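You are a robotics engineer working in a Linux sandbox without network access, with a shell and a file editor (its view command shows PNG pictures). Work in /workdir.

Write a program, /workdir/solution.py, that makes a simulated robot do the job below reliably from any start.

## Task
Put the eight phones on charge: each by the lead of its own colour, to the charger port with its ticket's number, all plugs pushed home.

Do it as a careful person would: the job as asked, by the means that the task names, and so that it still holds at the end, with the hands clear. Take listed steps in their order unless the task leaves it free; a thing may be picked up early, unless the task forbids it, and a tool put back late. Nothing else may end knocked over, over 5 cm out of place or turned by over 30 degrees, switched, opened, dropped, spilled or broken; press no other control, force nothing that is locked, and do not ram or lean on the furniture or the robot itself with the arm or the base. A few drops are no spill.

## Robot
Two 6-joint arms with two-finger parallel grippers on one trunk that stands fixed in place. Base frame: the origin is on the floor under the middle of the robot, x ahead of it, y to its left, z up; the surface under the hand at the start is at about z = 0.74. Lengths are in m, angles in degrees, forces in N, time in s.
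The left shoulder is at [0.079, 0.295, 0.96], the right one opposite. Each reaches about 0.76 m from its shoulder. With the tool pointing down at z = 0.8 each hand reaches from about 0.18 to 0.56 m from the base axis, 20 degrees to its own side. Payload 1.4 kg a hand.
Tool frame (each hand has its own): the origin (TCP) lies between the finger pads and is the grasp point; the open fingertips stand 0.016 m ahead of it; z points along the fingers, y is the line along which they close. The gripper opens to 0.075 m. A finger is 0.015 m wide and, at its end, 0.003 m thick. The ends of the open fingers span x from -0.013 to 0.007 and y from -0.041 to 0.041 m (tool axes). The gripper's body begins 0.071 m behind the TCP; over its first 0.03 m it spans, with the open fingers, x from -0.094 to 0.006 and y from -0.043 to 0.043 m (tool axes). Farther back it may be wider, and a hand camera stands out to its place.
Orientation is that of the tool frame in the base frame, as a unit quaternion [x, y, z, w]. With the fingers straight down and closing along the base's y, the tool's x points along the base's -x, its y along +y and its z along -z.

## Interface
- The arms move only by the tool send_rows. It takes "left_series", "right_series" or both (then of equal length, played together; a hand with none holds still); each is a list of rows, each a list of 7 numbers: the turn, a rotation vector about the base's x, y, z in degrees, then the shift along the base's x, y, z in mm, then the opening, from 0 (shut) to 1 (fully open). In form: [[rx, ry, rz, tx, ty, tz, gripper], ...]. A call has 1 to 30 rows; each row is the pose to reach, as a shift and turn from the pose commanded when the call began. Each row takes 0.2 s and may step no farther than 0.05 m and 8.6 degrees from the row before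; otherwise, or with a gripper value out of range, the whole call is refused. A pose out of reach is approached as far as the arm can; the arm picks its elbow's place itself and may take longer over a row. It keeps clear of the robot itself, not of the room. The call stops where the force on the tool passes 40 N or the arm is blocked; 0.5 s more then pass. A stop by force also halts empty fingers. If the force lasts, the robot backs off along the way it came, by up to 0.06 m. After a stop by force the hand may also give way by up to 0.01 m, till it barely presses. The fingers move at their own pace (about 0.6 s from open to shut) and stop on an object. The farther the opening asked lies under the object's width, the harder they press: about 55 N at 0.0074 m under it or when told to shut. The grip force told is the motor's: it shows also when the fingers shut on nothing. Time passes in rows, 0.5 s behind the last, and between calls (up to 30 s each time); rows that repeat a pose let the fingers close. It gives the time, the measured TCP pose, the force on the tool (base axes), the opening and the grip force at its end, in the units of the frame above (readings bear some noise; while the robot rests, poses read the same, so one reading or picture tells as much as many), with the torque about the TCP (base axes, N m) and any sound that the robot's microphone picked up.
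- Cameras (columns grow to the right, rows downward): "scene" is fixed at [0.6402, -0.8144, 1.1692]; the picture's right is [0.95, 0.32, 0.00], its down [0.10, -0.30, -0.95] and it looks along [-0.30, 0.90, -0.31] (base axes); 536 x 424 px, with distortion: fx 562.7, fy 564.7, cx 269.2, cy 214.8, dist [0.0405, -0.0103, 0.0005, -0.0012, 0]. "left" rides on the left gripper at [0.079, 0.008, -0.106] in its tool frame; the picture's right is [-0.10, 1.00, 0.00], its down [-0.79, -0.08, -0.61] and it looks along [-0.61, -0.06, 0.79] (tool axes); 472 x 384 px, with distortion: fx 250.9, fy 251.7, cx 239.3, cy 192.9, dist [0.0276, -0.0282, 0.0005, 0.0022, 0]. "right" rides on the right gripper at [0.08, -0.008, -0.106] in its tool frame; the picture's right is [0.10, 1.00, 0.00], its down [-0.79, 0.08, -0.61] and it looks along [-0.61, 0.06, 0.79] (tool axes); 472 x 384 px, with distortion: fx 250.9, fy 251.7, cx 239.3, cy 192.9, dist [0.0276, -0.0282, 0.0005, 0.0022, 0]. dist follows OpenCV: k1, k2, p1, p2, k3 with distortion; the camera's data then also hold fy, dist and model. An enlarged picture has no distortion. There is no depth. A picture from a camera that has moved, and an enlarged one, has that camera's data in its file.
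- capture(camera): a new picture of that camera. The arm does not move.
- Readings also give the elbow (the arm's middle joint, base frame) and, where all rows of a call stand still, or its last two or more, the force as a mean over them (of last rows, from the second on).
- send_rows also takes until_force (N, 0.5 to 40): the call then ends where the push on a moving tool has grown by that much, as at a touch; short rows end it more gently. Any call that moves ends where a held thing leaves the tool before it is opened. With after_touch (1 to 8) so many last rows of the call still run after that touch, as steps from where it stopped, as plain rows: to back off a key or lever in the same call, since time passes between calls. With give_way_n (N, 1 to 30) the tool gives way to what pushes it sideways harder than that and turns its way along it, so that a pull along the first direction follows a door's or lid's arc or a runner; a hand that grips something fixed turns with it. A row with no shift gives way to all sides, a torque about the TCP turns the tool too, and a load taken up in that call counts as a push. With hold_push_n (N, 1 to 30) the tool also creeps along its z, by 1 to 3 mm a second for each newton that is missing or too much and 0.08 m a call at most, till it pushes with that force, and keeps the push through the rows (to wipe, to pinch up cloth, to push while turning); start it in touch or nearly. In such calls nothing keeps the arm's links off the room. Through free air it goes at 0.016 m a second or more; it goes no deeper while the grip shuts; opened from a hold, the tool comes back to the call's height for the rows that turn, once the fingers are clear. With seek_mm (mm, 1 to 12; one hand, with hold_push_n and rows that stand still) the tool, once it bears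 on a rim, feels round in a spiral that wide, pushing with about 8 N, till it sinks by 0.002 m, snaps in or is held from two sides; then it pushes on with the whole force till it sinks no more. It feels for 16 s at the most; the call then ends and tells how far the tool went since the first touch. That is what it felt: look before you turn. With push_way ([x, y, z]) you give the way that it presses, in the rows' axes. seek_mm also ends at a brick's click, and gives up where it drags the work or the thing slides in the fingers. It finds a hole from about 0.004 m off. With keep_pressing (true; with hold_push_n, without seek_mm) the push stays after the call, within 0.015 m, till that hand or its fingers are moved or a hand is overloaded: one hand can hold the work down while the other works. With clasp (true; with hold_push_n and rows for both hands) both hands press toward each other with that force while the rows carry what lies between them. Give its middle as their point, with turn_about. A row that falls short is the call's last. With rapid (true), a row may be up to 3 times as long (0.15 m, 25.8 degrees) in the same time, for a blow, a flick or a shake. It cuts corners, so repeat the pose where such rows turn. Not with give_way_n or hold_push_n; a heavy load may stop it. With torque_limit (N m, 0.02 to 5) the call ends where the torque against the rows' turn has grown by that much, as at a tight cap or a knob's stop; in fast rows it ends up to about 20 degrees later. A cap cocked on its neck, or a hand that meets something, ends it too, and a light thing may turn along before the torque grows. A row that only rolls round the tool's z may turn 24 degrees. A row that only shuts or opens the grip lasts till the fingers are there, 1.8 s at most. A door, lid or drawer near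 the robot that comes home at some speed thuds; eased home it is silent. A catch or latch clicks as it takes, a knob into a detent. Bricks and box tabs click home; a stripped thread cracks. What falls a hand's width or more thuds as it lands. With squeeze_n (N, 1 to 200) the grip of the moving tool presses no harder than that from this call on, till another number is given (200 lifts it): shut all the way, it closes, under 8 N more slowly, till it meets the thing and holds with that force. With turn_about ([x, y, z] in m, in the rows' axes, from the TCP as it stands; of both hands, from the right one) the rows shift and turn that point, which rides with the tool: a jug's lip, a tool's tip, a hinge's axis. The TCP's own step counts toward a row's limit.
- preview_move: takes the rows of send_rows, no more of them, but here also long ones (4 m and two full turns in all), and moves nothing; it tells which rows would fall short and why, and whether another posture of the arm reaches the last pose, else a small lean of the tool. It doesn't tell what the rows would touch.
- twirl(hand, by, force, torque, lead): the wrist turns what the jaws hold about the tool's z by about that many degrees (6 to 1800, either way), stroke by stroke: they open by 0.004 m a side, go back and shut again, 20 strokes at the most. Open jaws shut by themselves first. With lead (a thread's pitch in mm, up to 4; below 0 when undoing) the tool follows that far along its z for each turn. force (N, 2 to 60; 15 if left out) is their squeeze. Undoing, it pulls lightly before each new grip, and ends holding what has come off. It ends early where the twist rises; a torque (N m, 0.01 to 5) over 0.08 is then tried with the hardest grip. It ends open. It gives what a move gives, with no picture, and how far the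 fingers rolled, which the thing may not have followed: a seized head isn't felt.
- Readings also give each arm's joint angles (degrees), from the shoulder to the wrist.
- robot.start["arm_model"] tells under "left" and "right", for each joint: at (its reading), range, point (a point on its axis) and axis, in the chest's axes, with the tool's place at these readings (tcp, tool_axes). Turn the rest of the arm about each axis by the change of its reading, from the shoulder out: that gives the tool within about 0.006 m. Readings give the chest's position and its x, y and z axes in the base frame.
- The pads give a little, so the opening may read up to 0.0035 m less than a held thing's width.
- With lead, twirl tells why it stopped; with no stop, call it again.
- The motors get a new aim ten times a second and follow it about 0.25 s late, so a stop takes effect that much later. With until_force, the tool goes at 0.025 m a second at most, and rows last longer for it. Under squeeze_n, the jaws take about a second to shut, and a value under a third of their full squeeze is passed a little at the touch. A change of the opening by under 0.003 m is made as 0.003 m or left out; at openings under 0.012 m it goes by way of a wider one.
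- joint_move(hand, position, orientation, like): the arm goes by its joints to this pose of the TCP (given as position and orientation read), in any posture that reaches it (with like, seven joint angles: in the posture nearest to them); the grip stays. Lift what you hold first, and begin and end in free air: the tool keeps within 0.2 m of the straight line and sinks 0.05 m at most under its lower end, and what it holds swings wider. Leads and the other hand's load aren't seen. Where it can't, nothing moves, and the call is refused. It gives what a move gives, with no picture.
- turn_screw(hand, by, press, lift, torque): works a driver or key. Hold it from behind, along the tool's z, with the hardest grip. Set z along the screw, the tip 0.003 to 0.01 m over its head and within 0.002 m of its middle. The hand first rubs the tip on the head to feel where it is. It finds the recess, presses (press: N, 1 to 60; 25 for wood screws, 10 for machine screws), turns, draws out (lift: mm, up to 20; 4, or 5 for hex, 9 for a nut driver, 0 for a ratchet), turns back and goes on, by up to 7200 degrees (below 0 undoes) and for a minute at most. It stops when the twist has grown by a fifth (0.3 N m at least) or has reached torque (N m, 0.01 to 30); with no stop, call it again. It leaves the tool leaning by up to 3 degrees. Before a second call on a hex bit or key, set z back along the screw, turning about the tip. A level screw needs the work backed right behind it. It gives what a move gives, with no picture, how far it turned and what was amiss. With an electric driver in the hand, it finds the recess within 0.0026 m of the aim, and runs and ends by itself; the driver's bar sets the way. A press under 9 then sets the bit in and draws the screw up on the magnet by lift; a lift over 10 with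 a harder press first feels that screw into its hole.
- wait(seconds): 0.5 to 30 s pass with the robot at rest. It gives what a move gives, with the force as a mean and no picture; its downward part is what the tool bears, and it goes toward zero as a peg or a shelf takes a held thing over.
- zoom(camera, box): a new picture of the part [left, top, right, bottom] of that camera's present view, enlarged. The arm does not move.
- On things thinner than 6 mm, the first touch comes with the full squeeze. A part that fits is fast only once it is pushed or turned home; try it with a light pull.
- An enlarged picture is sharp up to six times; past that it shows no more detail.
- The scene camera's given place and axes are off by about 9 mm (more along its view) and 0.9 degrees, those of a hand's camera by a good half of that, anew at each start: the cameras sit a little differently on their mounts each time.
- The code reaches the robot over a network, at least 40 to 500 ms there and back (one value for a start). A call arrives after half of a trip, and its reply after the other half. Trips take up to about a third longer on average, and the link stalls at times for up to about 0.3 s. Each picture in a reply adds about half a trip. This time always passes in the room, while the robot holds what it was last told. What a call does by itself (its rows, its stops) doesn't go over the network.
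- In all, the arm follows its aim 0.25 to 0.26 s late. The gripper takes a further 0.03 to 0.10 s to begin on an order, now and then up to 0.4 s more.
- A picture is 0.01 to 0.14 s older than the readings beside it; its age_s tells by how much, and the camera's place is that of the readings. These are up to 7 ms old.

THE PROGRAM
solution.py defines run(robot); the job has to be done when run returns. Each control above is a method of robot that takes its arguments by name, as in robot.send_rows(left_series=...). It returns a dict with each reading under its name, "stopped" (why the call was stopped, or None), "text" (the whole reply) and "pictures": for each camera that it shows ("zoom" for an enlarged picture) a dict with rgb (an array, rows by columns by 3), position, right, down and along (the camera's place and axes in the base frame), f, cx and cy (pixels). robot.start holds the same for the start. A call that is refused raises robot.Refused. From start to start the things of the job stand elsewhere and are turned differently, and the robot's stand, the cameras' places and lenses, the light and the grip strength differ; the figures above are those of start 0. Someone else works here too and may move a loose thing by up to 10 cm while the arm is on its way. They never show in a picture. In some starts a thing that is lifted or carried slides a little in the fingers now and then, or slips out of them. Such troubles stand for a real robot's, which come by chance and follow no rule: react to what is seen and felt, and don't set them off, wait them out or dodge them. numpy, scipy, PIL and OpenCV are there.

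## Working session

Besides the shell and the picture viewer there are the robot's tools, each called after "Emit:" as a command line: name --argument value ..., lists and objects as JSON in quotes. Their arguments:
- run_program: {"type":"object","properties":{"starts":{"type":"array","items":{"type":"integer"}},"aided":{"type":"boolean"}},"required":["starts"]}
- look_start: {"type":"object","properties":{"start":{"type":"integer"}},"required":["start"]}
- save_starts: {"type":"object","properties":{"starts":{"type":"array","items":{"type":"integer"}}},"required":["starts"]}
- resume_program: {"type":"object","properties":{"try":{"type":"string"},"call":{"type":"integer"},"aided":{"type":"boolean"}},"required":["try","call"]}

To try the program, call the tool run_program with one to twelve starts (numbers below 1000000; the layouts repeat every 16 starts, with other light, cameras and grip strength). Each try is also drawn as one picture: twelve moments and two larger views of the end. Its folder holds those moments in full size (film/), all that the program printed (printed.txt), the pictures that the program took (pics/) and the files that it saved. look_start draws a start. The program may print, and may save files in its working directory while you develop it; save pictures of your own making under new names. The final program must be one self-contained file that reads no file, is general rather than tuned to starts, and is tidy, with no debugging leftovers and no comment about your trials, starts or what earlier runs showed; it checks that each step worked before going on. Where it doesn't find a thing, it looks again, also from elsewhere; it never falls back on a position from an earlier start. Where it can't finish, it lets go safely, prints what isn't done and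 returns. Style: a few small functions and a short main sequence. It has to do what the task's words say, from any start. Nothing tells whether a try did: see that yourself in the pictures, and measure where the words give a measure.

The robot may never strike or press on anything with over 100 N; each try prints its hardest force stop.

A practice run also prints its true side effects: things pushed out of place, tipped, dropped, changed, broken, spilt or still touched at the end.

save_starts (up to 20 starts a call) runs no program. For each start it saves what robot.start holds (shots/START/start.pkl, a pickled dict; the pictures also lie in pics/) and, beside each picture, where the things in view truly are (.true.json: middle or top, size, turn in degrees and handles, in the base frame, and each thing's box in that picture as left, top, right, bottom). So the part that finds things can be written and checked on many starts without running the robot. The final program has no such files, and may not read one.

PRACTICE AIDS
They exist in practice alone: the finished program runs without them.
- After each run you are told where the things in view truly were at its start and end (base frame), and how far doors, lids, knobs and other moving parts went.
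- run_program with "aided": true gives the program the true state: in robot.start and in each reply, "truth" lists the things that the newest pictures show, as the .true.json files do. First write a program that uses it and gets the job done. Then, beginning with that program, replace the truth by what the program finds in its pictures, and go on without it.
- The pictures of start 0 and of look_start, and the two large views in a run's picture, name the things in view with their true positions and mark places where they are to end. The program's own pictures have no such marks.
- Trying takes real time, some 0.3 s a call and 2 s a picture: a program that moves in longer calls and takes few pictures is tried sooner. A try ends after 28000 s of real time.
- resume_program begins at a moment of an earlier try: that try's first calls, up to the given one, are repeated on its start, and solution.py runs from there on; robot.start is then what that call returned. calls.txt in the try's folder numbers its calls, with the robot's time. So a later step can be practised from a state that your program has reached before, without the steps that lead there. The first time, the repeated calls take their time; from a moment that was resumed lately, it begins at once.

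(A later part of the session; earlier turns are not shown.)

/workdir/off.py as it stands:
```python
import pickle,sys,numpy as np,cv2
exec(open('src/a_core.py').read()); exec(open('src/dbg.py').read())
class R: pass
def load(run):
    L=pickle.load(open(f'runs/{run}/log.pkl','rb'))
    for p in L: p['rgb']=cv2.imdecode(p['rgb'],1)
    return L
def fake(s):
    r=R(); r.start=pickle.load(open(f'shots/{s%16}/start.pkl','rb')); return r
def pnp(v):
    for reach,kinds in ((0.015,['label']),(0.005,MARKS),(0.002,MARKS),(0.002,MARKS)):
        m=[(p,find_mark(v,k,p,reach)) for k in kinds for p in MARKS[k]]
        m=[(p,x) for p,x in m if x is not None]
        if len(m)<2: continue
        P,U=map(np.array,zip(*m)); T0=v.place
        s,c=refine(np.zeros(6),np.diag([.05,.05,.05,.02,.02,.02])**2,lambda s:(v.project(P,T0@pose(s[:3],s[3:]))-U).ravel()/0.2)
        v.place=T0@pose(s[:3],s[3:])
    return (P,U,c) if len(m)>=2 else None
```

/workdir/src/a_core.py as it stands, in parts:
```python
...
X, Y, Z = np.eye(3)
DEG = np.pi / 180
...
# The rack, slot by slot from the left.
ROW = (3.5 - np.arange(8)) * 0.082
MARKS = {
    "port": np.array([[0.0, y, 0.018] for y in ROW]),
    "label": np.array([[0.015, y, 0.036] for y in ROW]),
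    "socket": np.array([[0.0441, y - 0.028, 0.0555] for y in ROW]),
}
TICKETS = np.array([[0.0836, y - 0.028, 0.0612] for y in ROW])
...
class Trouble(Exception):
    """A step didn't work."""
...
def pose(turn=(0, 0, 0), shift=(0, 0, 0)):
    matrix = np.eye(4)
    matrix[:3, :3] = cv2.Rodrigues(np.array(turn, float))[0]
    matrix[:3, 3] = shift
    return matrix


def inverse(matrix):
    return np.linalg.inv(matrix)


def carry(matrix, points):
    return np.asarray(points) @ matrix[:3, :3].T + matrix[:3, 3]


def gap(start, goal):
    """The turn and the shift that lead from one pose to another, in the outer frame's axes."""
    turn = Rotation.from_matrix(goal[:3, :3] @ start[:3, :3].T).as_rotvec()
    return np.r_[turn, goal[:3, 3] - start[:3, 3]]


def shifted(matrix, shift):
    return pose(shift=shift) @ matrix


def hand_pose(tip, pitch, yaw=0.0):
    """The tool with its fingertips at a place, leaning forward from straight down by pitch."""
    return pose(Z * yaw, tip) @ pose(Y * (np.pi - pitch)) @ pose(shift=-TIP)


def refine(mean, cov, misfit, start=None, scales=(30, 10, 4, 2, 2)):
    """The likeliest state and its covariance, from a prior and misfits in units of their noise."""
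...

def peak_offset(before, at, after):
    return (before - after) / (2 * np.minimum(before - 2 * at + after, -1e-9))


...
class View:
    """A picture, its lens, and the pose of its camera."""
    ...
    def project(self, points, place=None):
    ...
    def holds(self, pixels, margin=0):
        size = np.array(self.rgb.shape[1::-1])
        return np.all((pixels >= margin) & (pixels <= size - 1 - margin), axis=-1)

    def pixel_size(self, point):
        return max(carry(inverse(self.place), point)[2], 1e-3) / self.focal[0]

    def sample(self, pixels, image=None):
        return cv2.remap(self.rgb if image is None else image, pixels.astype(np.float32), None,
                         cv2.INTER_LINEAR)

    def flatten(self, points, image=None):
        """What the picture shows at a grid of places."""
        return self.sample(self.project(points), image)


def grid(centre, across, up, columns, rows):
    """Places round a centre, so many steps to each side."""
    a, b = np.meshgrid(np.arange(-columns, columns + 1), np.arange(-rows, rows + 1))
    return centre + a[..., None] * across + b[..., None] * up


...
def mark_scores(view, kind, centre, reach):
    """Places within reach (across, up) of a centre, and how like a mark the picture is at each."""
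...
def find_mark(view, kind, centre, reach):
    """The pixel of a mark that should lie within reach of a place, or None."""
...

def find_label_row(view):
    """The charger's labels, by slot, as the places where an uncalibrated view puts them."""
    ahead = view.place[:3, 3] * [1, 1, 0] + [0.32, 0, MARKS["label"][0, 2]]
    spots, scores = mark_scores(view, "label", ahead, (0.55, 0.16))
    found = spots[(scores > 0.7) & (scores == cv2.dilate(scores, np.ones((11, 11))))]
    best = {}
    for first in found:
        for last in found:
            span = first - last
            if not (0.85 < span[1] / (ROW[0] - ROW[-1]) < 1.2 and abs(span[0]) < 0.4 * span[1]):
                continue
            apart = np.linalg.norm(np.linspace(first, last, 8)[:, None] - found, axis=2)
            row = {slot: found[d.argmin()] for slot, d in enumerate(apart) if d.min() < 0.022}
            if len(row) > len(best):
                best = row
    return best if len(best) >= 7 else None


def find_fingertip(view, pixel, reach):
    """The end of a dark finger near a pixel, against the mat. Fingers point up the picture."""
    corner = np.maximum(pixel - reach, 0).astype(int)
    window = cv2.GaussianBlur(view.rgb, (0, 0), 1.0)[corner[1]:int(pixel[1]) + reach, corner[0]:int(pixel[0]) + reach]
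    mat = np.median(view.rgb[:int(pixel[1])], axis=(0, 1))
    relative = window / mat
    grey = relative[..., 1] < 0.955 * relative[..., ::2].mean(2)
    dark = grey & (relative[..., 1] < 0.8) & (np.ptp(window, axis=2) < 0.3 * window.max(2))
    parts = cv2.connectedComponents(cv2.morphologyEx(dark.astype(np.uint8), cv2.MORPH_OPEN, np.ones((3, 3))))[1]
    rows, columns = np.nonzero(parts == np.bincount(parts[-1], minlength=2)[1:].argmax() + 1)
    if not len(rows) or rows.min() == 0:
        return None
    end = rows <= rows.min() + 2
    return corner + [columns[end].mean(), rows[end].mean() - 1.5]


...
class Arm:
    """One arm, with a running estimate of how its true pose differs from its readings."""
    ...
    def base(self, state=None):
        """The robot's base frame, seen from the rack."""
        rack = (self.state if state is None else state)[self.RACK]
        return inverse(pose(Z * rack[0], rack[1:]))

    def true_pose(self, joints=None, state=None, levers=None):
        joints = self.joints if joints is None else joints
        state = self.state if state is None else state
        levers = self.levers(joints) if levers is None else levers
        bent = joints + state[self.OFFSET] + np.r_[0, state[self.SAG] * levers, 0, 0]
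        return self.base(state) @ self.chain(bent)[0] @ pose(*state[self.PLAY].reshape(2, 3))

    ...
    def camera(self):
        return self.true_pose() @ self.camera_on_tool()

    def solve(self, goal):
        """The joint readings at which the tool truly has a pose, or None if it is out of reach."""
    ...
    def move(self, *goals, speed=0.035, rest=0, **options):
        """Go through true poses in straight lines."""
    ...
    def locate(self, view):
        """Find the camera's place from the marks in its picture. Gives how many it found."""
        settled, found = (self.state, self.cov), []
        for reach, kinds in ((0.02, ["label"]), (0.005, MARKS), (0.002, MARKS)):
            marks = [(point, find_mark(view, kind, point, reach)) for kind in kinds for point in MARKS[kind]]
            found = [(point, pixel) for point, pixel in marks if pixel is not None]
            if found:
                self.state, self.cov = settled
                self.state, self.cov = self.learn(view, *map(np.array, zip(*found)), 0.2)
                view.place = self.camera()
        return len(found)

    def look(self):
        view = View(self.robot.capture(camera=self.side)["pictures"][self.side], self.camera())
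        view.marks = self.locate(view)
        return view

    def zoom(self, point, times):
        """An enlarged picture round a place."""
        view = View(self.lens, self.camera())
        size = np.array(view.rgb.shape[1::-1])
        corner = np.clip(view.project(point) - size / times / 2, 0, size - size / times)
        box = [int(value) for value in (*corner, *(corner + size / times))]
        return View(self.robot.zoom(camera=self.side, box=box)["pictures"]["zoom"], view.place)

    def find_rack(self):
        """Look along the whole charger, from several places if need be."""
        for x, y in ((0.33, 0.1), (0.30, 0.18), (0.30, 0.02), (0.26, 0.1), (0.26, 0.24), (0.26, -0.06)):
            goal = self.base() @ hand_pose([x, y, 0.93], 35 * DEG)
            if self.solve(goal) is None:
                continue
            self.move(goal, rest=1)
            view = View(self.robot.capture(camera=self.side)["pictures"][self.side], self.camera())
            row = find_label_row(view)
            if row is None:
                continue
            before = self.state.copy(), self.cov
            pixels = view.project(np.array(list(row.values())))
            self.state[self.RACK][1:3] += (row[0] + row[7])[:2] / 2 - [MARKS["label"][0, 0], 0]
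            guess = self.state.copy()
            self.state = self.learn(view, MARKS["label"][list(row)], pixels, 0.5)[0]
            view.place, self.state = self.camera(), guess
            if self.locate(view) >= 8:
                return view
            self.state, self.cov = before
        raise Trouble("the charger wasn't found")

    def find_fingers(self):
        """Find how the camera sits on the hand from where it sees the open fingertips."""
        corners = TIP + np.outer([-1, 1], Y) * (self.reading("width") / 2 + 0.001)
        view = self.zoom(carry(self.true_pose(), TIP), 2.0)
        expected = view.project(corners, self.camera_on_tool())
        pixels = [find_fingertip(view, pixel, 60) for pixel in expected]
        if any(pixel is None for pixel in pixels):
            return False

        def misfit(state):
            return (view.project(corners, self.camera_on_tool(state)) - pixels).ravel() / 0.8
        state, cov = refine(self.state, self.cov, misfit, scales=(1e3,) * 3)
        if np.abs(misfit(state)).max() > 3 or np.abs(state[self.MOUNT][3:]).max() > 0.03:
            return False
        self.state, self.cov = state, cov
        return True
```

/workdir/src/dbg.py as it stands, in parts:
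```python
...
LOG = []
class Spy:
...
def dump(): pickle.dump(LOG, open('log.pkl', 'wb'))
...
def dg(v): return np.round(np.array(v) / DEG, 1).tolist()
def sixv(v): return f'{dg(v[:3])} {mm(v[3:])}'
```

View /workdir/v/a.png

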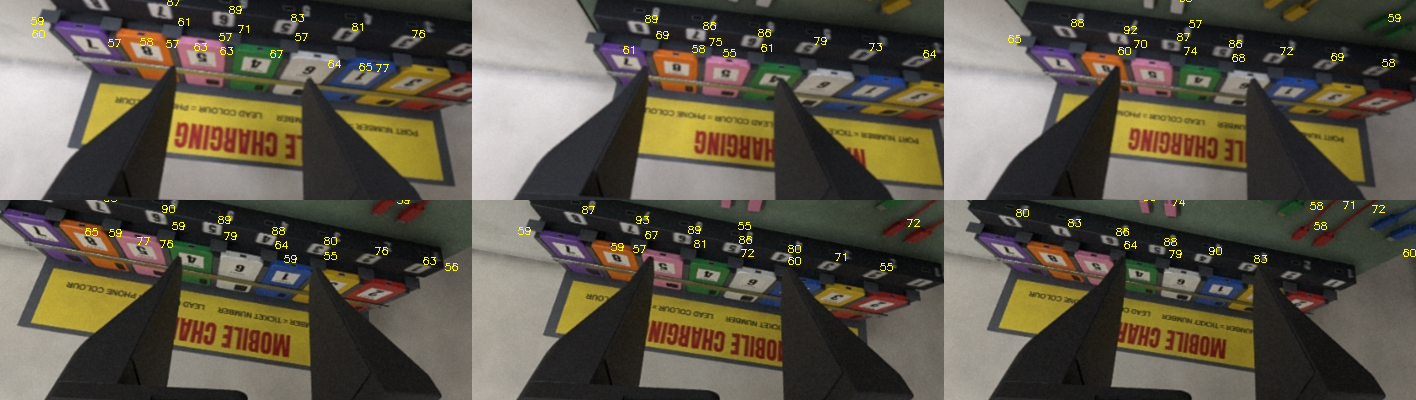

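```bash
cd /workdir; python3 - <<'E'
s=open('src/a_core.py').read()
a=s.index('def find_label_row'); b=s.index('def find_fingertip')
s=s[:a]+s[b:]
s=s.replace("cv2.MORPH_OPEN, np.ones((3, 3))))[1]","cv2.MORPH_OPEN, disc(5)))[1]")
s=s.replace('''def peak_offset''','''def disc(size):
    return cv2.getStructuringElement(cv2.MORPH_ELLIPSE, (size, size))


def peak_offset''')
s=s.replace("/ 2 + 0.001)","/ 2 + 0.0023)")
s=s.replace("ROW = (3.5 - np.arange(8)) * 0.082","SPACING = 0.082\nROW = (3.5 - np.arange(8)) * SPACING")
s=s.replace('((0.02, ["label"]), (0.005, MARKS), (0.002, MARKS))','((0.02, ["label"]), (0.012, ["label"]), (0.005, MARKS), (0.002, MARKS))')
a=s.index('    def find_rack'); b=s.index('    def find_fingers')
s=s[:a]+'''    def assume_rack(self, view, shift, state, cov):
        """Start afresh from an earlier estimate, with the rack moved along by a shift."""
        place = shifted(view.place, -shift)
        rack = self.state[self.RACK] + np.r_[0, self.base()[:3, :3].T @ shift]
        self.state, self.cov, view.place = state.copy(), cov, place
        self.state[self.RACK] = rack
        return self.locate(view)

    def find_rack(self):
        """Lock on to the label ahead, then count along the row to its end on this arm's side."""
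        state, cov = self.state.copy(), self.cov
        end, outward = MARKS["label"][0 if self.sign > 0 else -1], self.sign * SPACING * Y
        for x, y in ((0.33, 0.15), (0.30, 0.22), (0.28, 0.1), (0.36, 0.28), (0.25, 0.2)):
            self.state, self.cov = state.copy(), cov
            self.move(self.base() @ hand_pose([x, 0.1 + self.sign * y, 0.93], 35 * DEG), rest=1)
            view = self.capture()
            ahead = np.r_[view.place[:2, 3] + [0.32, -self.sign * 0.03], end[2]]
            spots, scores = mark_scores(view, "label", ahead, (0.08, 0.16))
            shifts = spots[np.unravel_index(scores.argmax(), scores.shape)] - MARKS["label"]
            if self.assume_rack(view, min(shifts, key=np.linalg.norm), state, cov) < 7:
                continue
            last = max(n for n in range(-7, 8) if n == -7 or find_mark(view, "label", end + n * outward, 0.008) is not None)
            if view.holds(view.project(end + (last + 1) * outward), 12):
                if self.assume_rack(view, last * outward, state, cov) >= 8:
                    return view
        raise Trouble("the charger wasn't found")

'''+s[b:]
a=s.index('    def look(self)'); b=s.index('    def zoom(self')
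s=s[:a]+'''    def capture(self):
        return View(self.robot.capture(camera=self.side)["pictures"][self.side], self.camera())

    def look(self):
        view = self.capture()
        view.marks = self.locate(view)
        return view

'''+s[b:]
open('src/a_core.py','w').write(s)
E
cat > src/b_plugs.py <<'E'


# ---------------------------------------------------------------- phones and colours

def chroma(rgb):
    """Hue and saturation as a point in a plane, with greys at the origin."""
    red, green, blue = np.moveaxis(rgb / (rgb.max(-1, keepdims=True) + 0.03), -1, 0)
    return np.stack([red - (green + blue) / 2, 0.866 * (green - blue)], -1)


def label_white(view):
    patches = [view.flatten(grid(label, Y * 0.001, X * 0.001, 11, 9)).reshape(-1, 3)
               for label in MARKS["label"] if view.holds(view.project(label), 15)]
    return np.median([np.percentile(patch, 80, axis=0) for patch in patches], axis=0)


def digit_shape(view, centre, half_width, half_length):
    """The big dark figure on a white card that lies flat, scaled to a common height."""
    step = 0.00025
    card = view.flatten(grid(centre, Y * step, X * step, int(half_width / step), int(half_length / step))).mean(2)
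    ink = 1 - np.clip(card / np.percentile(card, 80), 0, 1)
    _, parts, stats, _ = cv2.connectedComponentsWithStats((ink > 0.4).astype(np.uint8))
    if len(stats) < 2:
        return np.zeros(28 * 36)
    left, top, width, height, _ = stats[1 + stats[1:, cv2.CC_STAT_AREA].argmax()]
    spots = grid([left + (width - 1) / 2, top + (height - 1) / 2], X[:2] * height / 32, Y[:2] * height / 32, 14, 17)
    shape = cv2.GaussianBlur(view.sample(spots, ink), (0, 0), 1.2).ravel()
    return (shape - shape.mean()) / np.linalg.norm(shape - shape.mean())


def phone_colour(view, slot):
    return np.median(view.flatten(grid(TICKETS[slot] - X * 0.031, Y * 0.001, X * 0.001, 20, 3)), axis=(0, 1))


def read_rack(arms):
    """For each phone, its colour and the slot of the port whose number is on its ticket."""
    for height in (0.14, 0.12, 0.16):
        colours, tickets, labels = [], [], []
        for slot in range(8):
            arm = arms[slot // 4]
            if slot % 2 == 0:
                take_turn(arm, arms)
                arm.move(hand_pose([-0.03, ROW[slot] - 0.055, height], 30 * DEG), rest=1)
                arm.white = label_white(arm.look())
            view = arm.zoom((MARKS["label"][slot] * 2 + TICKETS[slot]) / 3, 2.8)
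            colours.append(phone_colour(view, slot) / arm.white)
            tickets.append(digit_shape(view, TICKETS[slot], 0.016, 0.02))
            labels.append(digit_shape(view, MARKS["label"][slot], 0.0115, 0.0112))
        alike = np.array(tickets) @ np.array(labels).T
        ports = linear_sum_assignment(-alike)[1]
        print("DBG", ports + 1, alike[range(8), ports].round(2), np.sort(alike, 1)[:, -2].round(2))
        if alike[range(8), ports].min() > 0.75:
            return np.array(colours), ports
    raise Trouble("the tickets couldn't be read")


def colour_mask(view, white, colours, lead):
    """How much each pixel looks like one lead rather than another lead, the mat or something grey."""
    rgb = cv2.GaussianBlur(view.rgb, (0, 0), 0.6) / white
    tint, mat = chroma(rgb), chroma(colours[-1])
    apart = np.linalg.norm(tint[..., None, :] - chroma(colours), axis=-1)
    pale = np.linalg.norm(chroma(colours[:-1]), axis=1).argmin()
    mask = np.clip(0.5 + (np.delete(apart, lead, -1).min(-1) - apart[..., lead]) / 0.08, 0, 1)
    if lead == pale:
        bright = rgb.min(-1) / colours[-1].max()
        mask = np.clip(mask + np.clip(bright - 1.3, 0, 1) * 3 * (apart[..., lead] < 0.16), 0, 1)
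        mask *= np.clip((bright - 0.75) / 0.35, 0, 1)
    return mask.astype(np.float32)


# ---------------------------------------------------------------- plugs

class Shape:
    """A kind of plug. Its frame: the middle of the body's front, x along the tongue, z up."""

    def __init__(self, length, width, height, tongue):
        self.length, self.width, self.height, self.tongue = length, width, height, tongue
        angles = np.array([0, 45, 90, 90, 135, 180, 180, 225, 270, 270, 315, 360]) * DEG
        corners = np.repeat([[1, 1], [-1, 1], [-1, -1], [1, -1]], 3, axis=0) * (np.array([width, height]) / 2 - 0.0014)
        ring = np.c_[np.cos(angles), np.sin(angles)]
        self.body = np.vstack([np.c_[np.full(12, x), corners + ring * radius]
                               for x, radius in ((0, 0.0014), (0.001 - length, 0.0014), (-length, 0.0005))])
        self.boot = np.vstack([np.c_[np.full(12, -length - x), ring * radius] for x, radius in ((0, 0.0036), (0.012, 0.0022))])

    def lying(self, x, y, yaw, on_edge=False):
        return pose(Z * yaw, [x, y, (self.width if on_edge else self.height) / 2]) @ pose(X * on_edge * np.pi / 2)


WIDE, SLIM = Shape(0.032, 0.017, 0.0095, 0.011), Shape(0.033, 0.013, 0.008, 0.007)


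def paint(size, *point_sets):
    """The pixels that some convex outlines cover."""
    canvas = np.zeros(size, np.uint8)
    for points in point_sets:
        cv2.fillConvexPoly(canvas, cv2.convexHull(np.round(points * 16).astype(np.int32)), 1, shift=4)
    return canvas


def match_plug(view, mask, shape, centre, reach, yaws, on_edge=False):
    """The lying pose near a place that best covers the mask, and how well it does."""
    step, half, eye = 0.001, 36, view.place[:3, 3]
    centre = np.r_[centre[:2], 0.0045]
    spots = grid(centre, X * step, Y * step, half + int(reach / step), half + int(reach / step))
    flat = view.flatten(spots, mask) * (spots[..., 0] < 0.012)
    best = (-1, None)
    for yaw in yaws:
        place = shape.lying(*centre[:2], yaw, on_edge) @ pose(shift=X * shape.length / 2)
        rays = [carry(place, part) - eye for part in (shape.body, shape.boot)]
        body, boot = [(eye + ray * (centre[2] - eye[2]) / ray[:, 2:] - centre)[:, :2] / step + half for ray in rays]
        inside = paint((2 * half + 1,) * 2, body, boot)
        around = cv2.dilate(paint(inside.shape, body), disc(9)) & ~inside
        scores = cv2.matchTemplate(flat, (inside - 1.0 * around).astype(np.float32) / inside.sum(), cv2.TM_CCORR)
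        i, j = np.unravel_index(scores.argmax(), scores.shape)
        if scores[i, j] > best[0]:
            best = scores[i, j], shifted(place, spots[i + half, j + half] - centre)
    return best


def outline_points(view, shape, place):
    """Points round the body's outline, in the plug's frame, and the outward direction at each."""
    pixels = view.project(carry(place, shape.body))
    hull = cv2.convexHull(pixels.astype(np.float32), returnPoints=False).ravel()
    boot = cv2.convexHull(view.project(carry(place, shape.boot)).astype(np.float32))
    size, points, normals = view.pixel_size(place[:3, 3]), [], []
    for first, second in zip(hull, np.roll(hull, -1)):
        along = pixels[second] - pixels[first]
        normal = np.array([along[1], -along[0]]) / max(np.linalg.norm(along), 1e-6)
        count = int(np.linalg.norm(along) * size / 0.0006 + 0.5)
        for part in (np.arange(count) + 0.5) / max(count, 1):
            if cv2.pointPolygonTest(boot, tuple(pixels[first] + part * along), True) * size < -0.001:
                points.append(shape.body[first] * (1 - part) + shape.body[second] * part)
                normals.append(normal * np.sign(normal @ (pixels[first] - pixels.mean(0))))
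    return np.array(points), np.array(normals)


def edges_near(view, mask, pixels, normals, reach):
    """Where the mask ends near each pixel, looking outward, and whether it clearly does."""
    steps = np.arange(-2 * reach - 6, 2 * reach + 7) / 2
    profiles = view.sample(pixels[:, None] + steps[:, None] * normals[:, None], mask)
    drops = cv2.filter2D(profiles, -1, np.array([[1, 2, 2, 2, 2, 2, 0, -2, -2, -2, -2, -2, -1]], np.float32) / 11)
    best = 6 + (drops - 0.2 * np.abs(steps) / reach)[:, 6:-6].argmax(1)
    rows = np.arange(len(pixels))
    fine = np.clip(peak_offset(*(drops[rows, best + k] for k in (-1, 0, 1))), -1, 1)
    return pixels + (steps[best] + fine / 2)[:, None] * normals, (drops[rows, best] > 0.5) & view.holds(pixels, 3)


def fit_plug(view, mask, shape, expected, doubt, start=None, reaches=(0.004, 0.003, 0.0015, 0.001)):
    """The pose at which a plug's outline lies on the mask's, and the share of it that does.

    The doubt tells how far it may be turned and shifted from the expected pose, about its middle."""
    middle = pose(shift=-X * shape.length / 2)

    def placed(state):
        return expected @ middle @ pose(state[:3], state[3:]) @ inverse(middle)
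    state = np.zeros(6) if start is None else gap(np.eye(4), inverse(expected @ middle) @ start @ middle)
    size = view.pixel_size(expected[:3, 3])
    for reach in reaches:
        points, normals = outline_points(view, shape, placed(state))
        edges, clear = edges_near(view, mask, view.project(carry(placed(state), points)), normals, int(reach / size) + 2)

        def misfit(state):
            return ((view.project(carry(placed(state), points)) - edges) * normals).sum(1) * clear * size / 0.0002
        state = refine(np.zeros(6), np.diag(np.square(doubt)), misfit, state, (reach / 0.0008,) * 2)[0]
    return placed(state), np.mean(clear & (np.abs(misfit(state)) < 1.5 + size / 0.0004))


def find_plugs(view, mask):
    """Candidates for lying plugs of one colour: score, shape, whether on edge, pose; best first."""
    spots = grid(np.array([-0.17, view.place[1, 3], 0.0045]), X * 0.001, Y * 0.001, 175, 260)
    pixels = view.project(spots)
    flat = (view.sample(pixels, mask) > 0.5) & view.holds(pixels)
    _, _, stats, middles = cv2.connectedComponentsWithStats(cv2.morphologyEx(flat.astype(np.uint8), cv2.MORPH_OPEN, disc(8)))
    found = []
    for part in 1 + np.argsort(-stats[1:, cv2.CC_STAT_AREA])[:4]:
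        centre = spots[int(middles[part, 1]), int(middles[part, 0])]
        reach = max(stats[part, 2:4].max() / 2000 - 0.008, 0.008)
        for shape in (WIDE, SLIM):
            for on_edge in (False, True):
                score, place = match_plug(view, mask, shape, centre, min(reach, 0.04), np.arange(0, 360, 10) * DEG, on_edge)
                found.append((score - 0.05 * on_edge, shape, on_edge, place))
    return sorted(found, key=lambda plug: -plug[0])


def heading(place):
    return np.arctan2(place[1, 0], place[0, 0])


def take_turn(arm, arms):
    """Send the other arm out of the way."""
    for other in arms:
        if other is not arm and not other.parked:
            other.move(other.base() @ hand_pose([0.27, other.sign * 0.5, 0.97], 20 * DEG))
        other.parked = other is not arm
E
cat > src/x2.py <<'E'
def setup(robot):
    arms=[Arm(robot,s) for s in('left','right')]; robot.arms=arms
    for a in arms: a.parked=False
    for a in arms:
        take_turn(a,arms)
        robot.tag='rack'; v=a.find_rack(); a.white=label_white(v)
        a.mat=np.median(v.flatten(grid(np.array([-0.07,v.place[1,3],0]),X*.002,Y*.002,25,60)),axis=(0,1))
        a.move(hand_pose([-0.17,a.sign*0.12,0.07],10*DEG),rest=1)
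        robot.tag='fingers'; print('fingers',a.find_fingers(),sixv(a.state[a.MOUNT]))
        T=a.true_pose(); v=a.look(); print(v.marks,sixv(gap(T,a.true_pose())))
    robot.tag='read'
    colours,ports=read_rack(arms)
    colours=np.vstack([colours,np.mean([a.mat/a.white for a in arms],0)])
    print(colours.round(2).tolist(),chroma(colours).round(2).tolist(),[a.white for a in arms])
    LOG.append(dict(tag='colours',colours=colours,white={a.side:a.white for a in arms},side=None,rgb=cv2.imencode('.png',np.zeros((2,2,3),np.uint8))[1]))
    return arms,colours,ports
def run(robot):
    robot=Spy(robot)
    try:
        arms,colours,ports=setup(robot)
        for a in arms[::-1]:
            take_turn(a,arms)
            robot.tag='table'
            for y in (0.27,0.09):
                a.move(hand_pose([-0.12,a.sign*y,0.13],10*DEG),rest=1); T=a.true_pose(); v=a.look(); print(v.marks,sixv(gap(T,a.true_pose())))
            best=[]
            for k in range(8):
                f=find_plugs(v,colour_mask(v,a.white,colours,k))
                if f and f[0][0]>0.7 and abs(f[0][3][1,3]-a.sign*0.1)<0.12: best.append((k,f[0]))
            robot.tag='plug'
            for k,f in best[:2]:
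                P=f[3]; c=carry(P,[-0.016,0,0])
                for pitch,yaw in ((5,0),(30,0),(30,40),(30,-40)):
                    g=hand_pose(c*[1,1,0]+[0,0,0.03]-pose(Z*yaw*DEG)[:3,0]*0.02,pitch*DEG,yaw*DEG)
                    if a.solve(g) is None: continue
                    a.move(g,rest=1); T=a.true_pose(); v=a.look(); print(k,pitch,yaw,v.marks,sixv(gap(T,a.true_pose())))
                    a.zoom(c,5); LOG[-1].update(lead=k,plug=P,wide=f[1] is WIDE)
            print(dg(a.state[:6]),a.state[6:9].round(3),sixv(a.state[a.MOUNT]),a.state[a.RACK].round(4))
            a.move(shifted(a.true_pose(),Z*0.1))
    finally: dump()
E
cat src/a_core.py src/b_plugs.py src/dbg.py src/x2.py > solution.py; sed -i "s/exec(open('src\/dbg.py').read())/exec(open('src\/b_plugs.py').read()); exec(open('src\/dbg.py').read())/" off.py; python3 -c "import solution"
```

```text
(no output)
```

Emit:
run_program --starts '[13,9,5,14]'

```text
start 13: the program crashed; ended at 53 s after 34 calls; force stops 0; side effects: none; picture: runs/007_start13/film.png
truly, at the start (base frame, m): red charging lead middle [0.292, 0.259, 0.742]; red wide plug middle [0.371, 0.296, 0.745], turned -78.0 degrees; red slim plug middle [0.379, 0.257, 0.744], turned -78.0 degrees; yellow charging lead middle [0.262, 0.132, 0.743]; yellow wide plug middle [0.349, 0.147, 0.745], turned -91.0 degrees; yellow slim plug middle [0.342, 0.106, 0.745], turned -94.0 degrees; blue charging lead middle [0.303, 0.36, 0.742]; blue wide plug middle [0.378, 0.403, 0.745], turned -73.0 degrees; blue slim plug middle [0.388, 0.365, 0.744], turned -73.0 degrees; white charging lead middle [0.329, -0.052, 0.742]; white wide plug middle [0.412, -0.023, 0.745], turned -83.0 degrees; white slim plug middle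 [0.415, -0.063, 0.744], turned -83.0 degrees; green charging lead middle [0.329, 0.101, 0.742]; green wide plug middle [0.41, 0.133, 0.745], turned -82.0 degrees; green slim plug middle [0.415, 0.093, 0.744], turned -82.0 degrees; pink charging lead middle [0.264, 0.046, 0.742]
truly, at the end (base frame, m): red charging lead middle [0.292, 0.259, 0.742]; red wide plug middle [0.371, 0.296, 0.745], turned -78.0 degrees; red slim plug middle [0.379, 0.257, 0.744], turned -78.0 degrees; yellow charging lead middle [0.262, 0.132, 0.743]; yellow wide plug middle [0.349, 0.147, 0.745], turned -91.0 degrees; yellow slim plug middle [0.342, 0.106, 0.745], turned -94.0 degrees; blue charging lead middle [0.303, 0.36, 0.742]; blue wide plug middle [0.378, 0.403, 0.745], turned -73.0 degrees; blue slim plug middle [0.388, 0.365, 0.744], turned -73.0 degrees; white charging lead middle [0.329, -0.052, 0.742]; white wide plug middle [0.412, -0.023, 0.745], turned -83.0 degrees; white slim plug middle [0.415, -0.063, 0.744], turned -83.0 degrees; green charging lead middle [0.329, 0.101, 0.742]; green wide plug middle [0.41, 0.133, 0.745], turned -82.0 degrees; green slim plug middle [0.415, 0.093, 0.744], turned -82.0 degrees; pink charging lead middle [0.264, 0.046, 0.742]
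fingers True [0.3, 0.0, 0.1] [2.0, -3.8, 17.3]
7 [1.2, 0.1, 0.1] [-0.2, 4.8, 1.7]
fingers True [0.1, -0.0, -0.5] [-1.3, -3.7, 0.3]
10 [-0.2, -0.0, -0.3] [1.8, -1.0, 0.3]
DBG [2 3 1 6 4 5 8 7] [0.98 0.99 0.98 0.98 0.99 0.99 0.99 1.  ] [0.8  0.87 0.69 0.94 0.83 0.89 0.94 0.74]
[[0.8500000238418579, 0.28999999165534973, 0.23000000417232513], [0.8799999952316284, 0.7400000095367432, 0.14000000059604645], [0.27000001072883606, 0.4000000059604645, 0.7400000095367432], [1.0399999618530273, 1.0399999618530273, 1.0099999904632568], [0.3799999952316284, 0.7699999809265137, 0.38999998569488525], [1.559999942779541, 1.0099999904632568, 1.190000057220459], [1.1799999475479126, 0.6200000047683716, 0.17000000178813934], [0.6299999952316284, 0.4300000071525574, 0.8399999737739563], [0.44999998807907104, 0.5099999904632568, 0.44999998807907104]] [[0.6700000166893005, 0.05999999865889549], [0.49000000953674316, 0.5600000023841858], [-0.38999998569488525, -0.3799999952316284], [0.019999999552965164, 0.019999999552965164], [-0.25999999046325684, 0.4099999964237213], [0.28999999165534973, -0.10000000149011612], [0.6499999761581421, 0.3199999928474426], [-0.0, -0.4099999964237213], [-0.05000000074505806, 0.10000000149011612]] [array([198.62921, 196.75488, 185.0047 ], dtype=float32), array([171.61992, 162.74141, 145.60704], dtype=float32)]
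12 [0.2, 0.0, -0.2] [0.7, -0.2, 0.4]
17 [-0.2, -0.1, 0.1] [-0.1, 0.4, -0.5]
Traceback (most recent call last):
  File "solution.py", line 640, in run
    f=find_plugs(v,colour_mask(v,a.white,colours,k))
  File "solution.py", line 570, in find_plugs
    score, place = match_plug(view, mask, shape, centre, min(reach, 0.04), np.arange(0, 360, 10) * DEG, on_edge)
                   ~~~~~~~~~~^^^^^^^^^^^^^^^^^^^^^^^^^^^^^^^^^^^^^^^^^^^^^^^^^^^^^^^^^^^^^^^^^^^^^^^^^^^^^^^^^^^
  File "solution.py", line 503, in match_plug
    scores = cv2.matchTemplate(flat, (inside - 1.0 * around).astype(np.float32) / inside.sum(), cv2.TM_CCORR)
cv2.error: OpenCV(4.12.0) /io/opencv/modules/imgproc/src/templmatch.cpp:1168: error: (-215:Assertion failed) (depth == CV_8U || depth == CV_32F) && type == _templ.type() && _img.dims() <= 2 in function 'matchTemplate'

start 9: the program crashed; ended at 47 s after 36 calls; force stops 0; side effects: none; picture: runs/007_start9/film.png
truly, at the start (base frame, m): red charging lead middle [0.238, 0.357, 0.742]; red wide plug middle [0.323, 0.376, 0.745], turned -90.0 degrees; red slim plug middle [0.322, 0.336, 0.744], turned -90.0 degrees; yellow charging lead middle [0.325, 0.248, 0.742]; yellow wide plug middle [0.41, 0.231, 0.745], turned -115.0 degrees; yellow slim plug middle [0.392, 0.195, 0.744], turned -115.0 degrees; blue charging lead middle [0.3, 0.506, 0.742]; blue wide plug middle [0.384, 0.485, 0.745], turned -117.0 degrees; blue slim plug middle [0.365, 0.45, 0.744], turned -117.0 degrees; white charging lead middle [0.34, 0.055, 0.742]; white wide plug middle [0.426, 0.07, 0.745], turned -93.0 degrees; white slim plug middle [0.423, 0.03, 0.744], turned -93.0 degrees; green charging lead middle [0.355, 0.337, 0.742];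 green wide plug middle [0.423, 0.384, 0.745], turned -108.0 degrees; green slim plug middle [0.41, 0.347, 0.744], turned -108.0 degrees; pink charging lead middle [0.265, 0.116, 0.742]
truly, at the end (base frame, m): red charging lead middle [0.238, 0.357, 0.742]; red wide plug middle [0.323, 0.376, 0.745], turned -90.0 degrees; red slim plug middle [0.322, 0.336, 0.744], turned -90.0 degrees; yellow charging lead middle [0.325, 0.248, 0.742]; yellow wide plug middle [0.41, 0.231, 0.745], turned -115.0 degrees; yellow slim plug middle [0.392, 0.195, 0.744], turned -115.0 degrees; blue charging lead middle [0.3, 0.506, 0.742]; blue wide plug middle [0.384, 0.485, 0.745], turned -117.0 degrees; blue slim plug middle [0.365, 0.45, 0.744], turned -117.0 degrees; white charging lead middle [0.34, 0.055, 0.742]; white wide plug middle [0.426, 0.07, 0.745], turned -93.0 degrees; white slim plug middle [0.423, 0.03, 0.744], turned -93.0 degrees; green charging lead middle [0.355, 0.337, 0.742]; green wide plug middle [0.423, 0.384, 0.745], turned -108.0 degrees; green slim plug middle [0.41, 0.347, 0.744], turned -108.0 degrees; pink charging lead middle [0.265, 0.116, 0.742]
fingers True [-0.3, -0.1, -0.0] [-1.0, 3.4, -3.2]
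4 [0.1, 0.1, -0.0] [0.8, 0.2, 0.5]
fingers True [0.4, 0.1, -0.5] [-0.2, -3.7, -2.2]
6 [-0.6, 0.6, -0.8] [2.0, -1.6, -1.4]
DBG [2 3 1 6 4 5 8 7] [0.99 0.99 0.98 0.99 0.99 0.99 0.98 1.  ] [0.79 0.86 0.69 0.94 0.81 0.86 0.94 0.74]
[[1.0499999523162842, 0.3700000047683716, 0.27000001072883606], [1.409999966621399, 1.1699999570846558, 0.25], [0.3499999940395355, 0.5199999809265137, 0.9399999976158142], [1.25, 1.25, 1.149999976158142], [0.4399999976158142, 0.8500000238418579, 0.4399999976158142], [1.440000057220459, 0.9599999785423279, 1.100000023841858], [1.2699999809265137, 0.699999988079071, 0.2199999988079071], [0.6399999856948853, 0.4399999976158142, 0.8399999737739563], [0.4099999964237213, 0.4699999988079071, 0.3799999952316284]] [[0.6700000166893005, 0.07999999821186066], [0.47999998927116394, 0.550000011920929], [-0.4000000059604645, -0.3799999952316284], [0.03999999910593033, 0.05999999865889549], [-0.23000000417232513, 0.4000000059604645], [0.2800000011920929, -0.07999999821186066], [0.6200000047683716, 0.3199999928474426], [-0.009999999776482582, -0.4000000059604645], [-0.029999999329447746, 0.14000000059604645]] [array([151.5586 , 145.02734, 143.07695], dtype=float32), array([169.32187, 162.88184, 162.45859], dtype=float32)]
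8 [-0.0, -0.2, -0.2] [1.6, -1.2, -0.4]
11 [-0.1, -0.1, 0.1] [-0.1, 0.9, -0.8]
Traceback (most recent call last):
  File "solution.py", line 640, in run
    f=find_plugs(v,colour_mask(v,a.white,colours,k))
  File "solution.py", line 570, in find_plugs
    score, place = match_plug(view, mask, shape, centre, min(reach, 0.04), np.arange(0, 360, 10) * DEG, on_edge)
                   ~~~~~~~~~~^^^^^^^^^^^^^^^^^^^^^^^^^^^^^^^^^^^^^^^^^^^^^^^^^^^^^^^^^^^^^^^^^^^^^^^^^^^^^^^^^^^
  File "solution.py", line 503, in match_plug
    scores = cv2.matchTemplate(flat, (inside - 1.0 * around).astype(np.float32) / inside.sum(), cv2.TM_CCORR)
cv2.error: OpenCV(4.12.0) /io/opencv/modules/imgproc/src/templmatch.cpp:1168: error: (-215:Assertion failed) (depth == CV_8U || depth == CV_32F) && type == _templ.type() && _img.dims() <= 2 in function 'matchTemplate'

start 5: the program crashed; ended at 44 s after 34 calls; force stops 0; side effects: none; picture: runs/007_start5/film.png
truly, at the start (base frame, m): red charging lead middle [0.371, 0.289, 0.742]; red wide plug middle [0.457, 0.305, 0.745], turned -92.0 degrees; red slim plug middle [0.454, 0.265, 0.744], turned -92.0 degrees; yellow charging lead middle [0.302, 0.102, 0.742]; yellow wide plug middle [0.388, 0.115, 0.745], turned -95.0 degrees; yellow slim plug middle [0.383, 0.075, 0.744], turned -95.0 degrees; blue charging lead middle [0.319, 0.392, 0.742]; blue wide plug middle [0.406, 0.391, 0.745], turned -104.0 degrees; blue slim plug middle [0.395, 0.352, 0.744], turned -104.0 degrees; white charging lead middle [0.318, -0.071, 0.742]; white wide plug middle [0.392, -0.025, 0.745], turned -71.0 degrees; white slim plug middle [0.404, -0.063, 0.744], turned -71.0 degrees; green charging lead middle [0.317, 0.232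, 0.742]; green wide plug middle [0.403, 0.221, 0.745], turned -110.0 degrees; green slim plug middle [0.388, 0.184, 0.744], turned -110.0 degrees; pink charging lead middle [0.377, 0.029, 0.742]
truly, at the end (base frame, m): red charging lead middle [0.371, 0.289, 0.742]; red wide plug middle [0.457, 0.305, 0.745], turned -92.0 degrees; red slim plug middle [0.454, 0.265, 0.744], turned -92.0 degrees; yellow charging lead middle [0.302, 0.102, 0.742]; yellow wide plug middle [0.388, 0.115, 0.745], turned -95.0 degrees; yellow slim plug middle [0.383, 0.075, 0.744], turned -95.0 degrees; blue charging lead middle [0.319, 0.392, 0.742]; blue wide plug middle [0.406, 0.391, 0.745], turned -104.0 degrees; blue slim plug middle [0.395, 0.352, 0.744], turned -104.0 degrees; white charging lead middle [0.318, -0.071, 0.742]; white wide plug middle [0.392, -0.025, 0.745], turned -71.0 degrees; white slim plug middle [0.404, -0.063, 0.744], turned -71.0 degrees; green charging lead middle [0.317, 0.232, 0.742]; green wide plug middle [0.403, 0.221, 0.745], turned -110.0 degrees; green slim plug middle [0.388, 0.184, 0.744], turned -110.0 degrees; pink charging lead middle [0.377, 0.029, 0.742]
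fingers True [-0.3, 0.1, 1.1] [4.6, 2.0, 1.0]
5 [-0.0, 0.0, 0.3] [2.3, 0.3, 1.8]
fingers True [0.1, -0.4, 0.4] [-4.9, 0.3, -0.8]
9 [0.8, -0.3, -0.1] [3.2, -0.9, 0.4]
DBG [2 3 1 6 4 5 8 7] [0.98 1.   0.98 0.99 0.99 0.99 0.99 0.99] [0.81 0.88 0.71 0.95 0.83 0.88 0.94 0.74]
[[0.9200000166893005, 0.3100000023841858, 0.25], [1.0299999713897705, 0.8600000143051147, 0.17000000178813934], [0.25, 0.3799999952316284, 0.7300000190734863], [1.0299999713897705, 1.0199999809265137, 0.9900000095367432], [0.3499999940395355, 0.7300000190734863, 0.3799999952316284], [1.3799999952316284, 0.8899999856948853, 1.0700000524520874], [1.1699999570846558, 0.6000000238418579, 0.18000000715255737], [0.7099999785423279, 0.4699999988079071, 0.9599999785423279], [0.5099999904632568, 0.5799999833106995, 0.5]] [[0.6800000071525574, 0.05999999865889549], [0.49000000953674316, 0.5600000023841858], [-0.4000000059604645, -0.4000000059604645], [0.029999999329447746, 0.029999999329447746], [-0.25999999046325684, 0.4000000059604645], [0.28999999165534973, -0.10999999940395355], [0.6499999761581421, 0.30000001192092896], [-0.009999999776482582, -0.4300000071525574], [-0.05000000074505806, 0.10999999940395355]] [array([195.82188, 189.23438, 178.56856], dtype=float32), array([153.12032, 151.61876, 146.32031], dtype=float32)]
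9 [0.2, -0.1, -0.1] [0.9, -0.5, 1.0]
11 [-0.0, -0.0, 0.0] [-0.4, 0.0, -1.0]
Traceback (most recent call last):
  File "solution.py", line 640, in run
    f=find_plugs(v,colour_mask(v,a.white,colours,k))
  File "solution.py", line 570, in find_plugs
    score, place = match_plug(view, mask, shape, centre, min(reach, 0.04), np.arange(0, 360, 10) * DEG, on_edge)
                   ~~~~~~~~~~^^^^^^^^^^^^^^^^^^^^^^^^^^^^^^^^^^^^^^^^^^^^^^^^^^^^^^^^^^^^^^^^^^^^^^^^^^^^^^^^^^^
  File "solution.py", line 503, in match_plug
    scores = cv2.matchTemplate(flat, (inside - 1.0 * around).astype(np.float32) / inside.sum(), cv2.TM_CCORR)
cv2.error: OpenCV(4.12.0) /io/opencv/modules/imgproc/src/templmatch.cpp:1168: error: (-215:Assertion failed) (depth == CV_8U || depth == CV_32F) && type == _templ.type() && _img.dims() <= 2 in function 'matchTemplate'

start 14: the program crashed; ended at 40 s after 34 calls; force stops 0; side effects: none; picture: runs/007_start14/film.png
truly, at the start (base frame, m): red charging lead middle [0.345, 0.291, 0.743]; red wide plug middle [0.428, 0.303, 0.745], turned -97.0 degrees; red slim plug middle [0.43, 0.27, 0.744], turned -92.0 degrees; yellow charging lead middle [0.328, 0.129, 0.742]; yellow wide plug middle [0.414, 0.142, 0.745], turned -95.0 degrees; yellow slim plug middle [0.409, 0.102, 0.744], turned -95.0 degrees; blue charging lead middle [0.336, 0.336, 0.744]; blue wide plug middle [0.409, 0.387, 0.745], turned -67.0 degrees; blue slim plug middle [0.42, 0.346, 0.744], turned -68.0 degrees; white charging lead middle [0.371, -0.069, 0.742]; white wide plug middle [0.446, -0.024, 0.745], turned -72.0 degrees; white slim plug middle [0.457, -0.062, 0.744], turned -72.0 degrees; green charging lead middle [0.388, 0.195, 0.742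]; green wide plug middle [0.473, 0.218, 0.745], turned -87.0 degrees; green slim plug middle [0.473, 0.178, 0.744], turned -87.0 degrees; pink charging lead middle [0.39, 0.059, 0.742]
truly, at the end (base frame, m): red charging lead middle [0.345, 0.291, 0.743]; red wide plug middle [0.428, 0.303, 0.745], turned -97.0 degrees; red slim plug middle [0.43, 0.27, 0.744], turned -92.0 degrees; yellow charging lead middle [0.328, 0.129, 0.742]; yellow wide plug middle [0.414, 0.142, 0.745], turned -95.0 degrees; yellow slim plug middle [0.409, 0.102, 0.744], turned -95.0 degrees; blue charging lead middle [0.336, 0.336, 0.744]; blue wide plug middle [0.409, 0.387, 0.745], turned -67.0 degrees; blue slim plug middle [0.42, 0.346, 0.744], turned -68.0 degrees; white charging lead middle [0.371, -0.069, 0.742]; white wide plug middle [0.446, -0.024, 0.745], turned -72.0 degrees; white slim plug middle [0.457, -0.062, 0.744], turned -72.0 degrees; green charging lead middle [0.388, 0.195, 0.742]; green wide plug middle [0.473, 0.218, 0.745], turned -87.0 degrees; green slim plug middle [0.473, 0.178, 0.744], turned -87.0 degrees; pink charging lead middle [0.39, 0.059, 0.742]
fingers True [-0.1, -0.1, 0.5] [-1.1, 3.6, 10.2]
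5 [-0.4, 0.1, 0.4] [2.4, 0.9, 0.4]
fingers True [0.2, 0.2, -0.2] [4.5, -0.9, 1.6]
7 [0.3, -0.3, -0.1] [2.5, 0.0, -0.0]
DBG [2 3 1 6 4 5 8 7] [0.98 0.99 0.98 0.99 0.99 0.99 0.99 1.  ] [0.8  0.86 0.71 0.94 0.83 0.88 0.94 0.74]
[[0.8399999737739563, 0.30000001192092896, 0.23999999463558197], [1.0299999713897705, 0.8700000047683716, 0.20000000298023224], [0.28999999165534973, 0.4399999976158142, 0.800000011920929], [1.1100000143051147, 1.100000023841858, 1.0800000429153442], [0.3700000047683716, 0.7300000190734863, 0.3799999952316284], [1.340000033378601, 0.8999999761581421, 1.059999942779541], [1.1399999856948853, 0.6200000047683716, 0.1899999976158142], [0.6499999761581421, 0.44999998807907104, 0.8700000047683716], [0.46000000834465027, 0.5199999809265137, 0.46000000834465027]] [[0.6600000262260437, 0.05999999865889549], [0.4699999988079071, 0.550000011920929], [-0.38999998569488525, -0.3799999952316284], [0.009999999776482582, 0.009999999776482582], [-0.25, 0.4000000059604645], [0.25999999046325684, -0.10000000149011612], [0.6299999952316284, 0.3199999928474426], [-0.009999999776482582, -0.4099999964237213], [-0.05999999865889549, 0.10000000149011612]] [array([215.76953, 226.68282, 218.02422], dtype=float32), array([197.94687, 195.3875 , 187.67032], dtype=float32)]
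11 [0.2, -0.1, 0.0] [0.5, -0.3, -0.3]
17 [-0.1, 0.1, 0.0] [-0.6, 0.4, -0.7]
Traceback (most recent call last):
  File "solution.py", line 640, in run
    f=find_plugs(v,colour_mask(v,a.white,colours,k))
  File "solution.py", line 570, in find_plugs
    score, place = match_plug(view, mask, shape, centre, min(reach, 0.04), np.arange(0, 360, 10) * DEG, on_edge)
                   ~~~~~~~~~~^^^^^^^^^^^^^^^^^^^^^^^^^^^^^^^^^^^^^^^^^^^^^^^^^^^^^^^^^^^^^^^^^^^^^^^^^^^^^^^^^^^
  File "solution.py", line 503, in match_plug
    scores = cv2.matchTemplate(flat, (inside - 1.0 * around).astype(np.float32) / inside.sum(), cv2.TM_CCORR)
cv2.error: OpenCV(4.12.0) /io/opencv/modules/imgproc/src/templmatch.cpp:1168: error: (-215:Assertion failed) (depth == CV_8U || depth == CV_32F) && type == _templ.type() && _img.dims() <= 2 in function 'matchTemplate'
```

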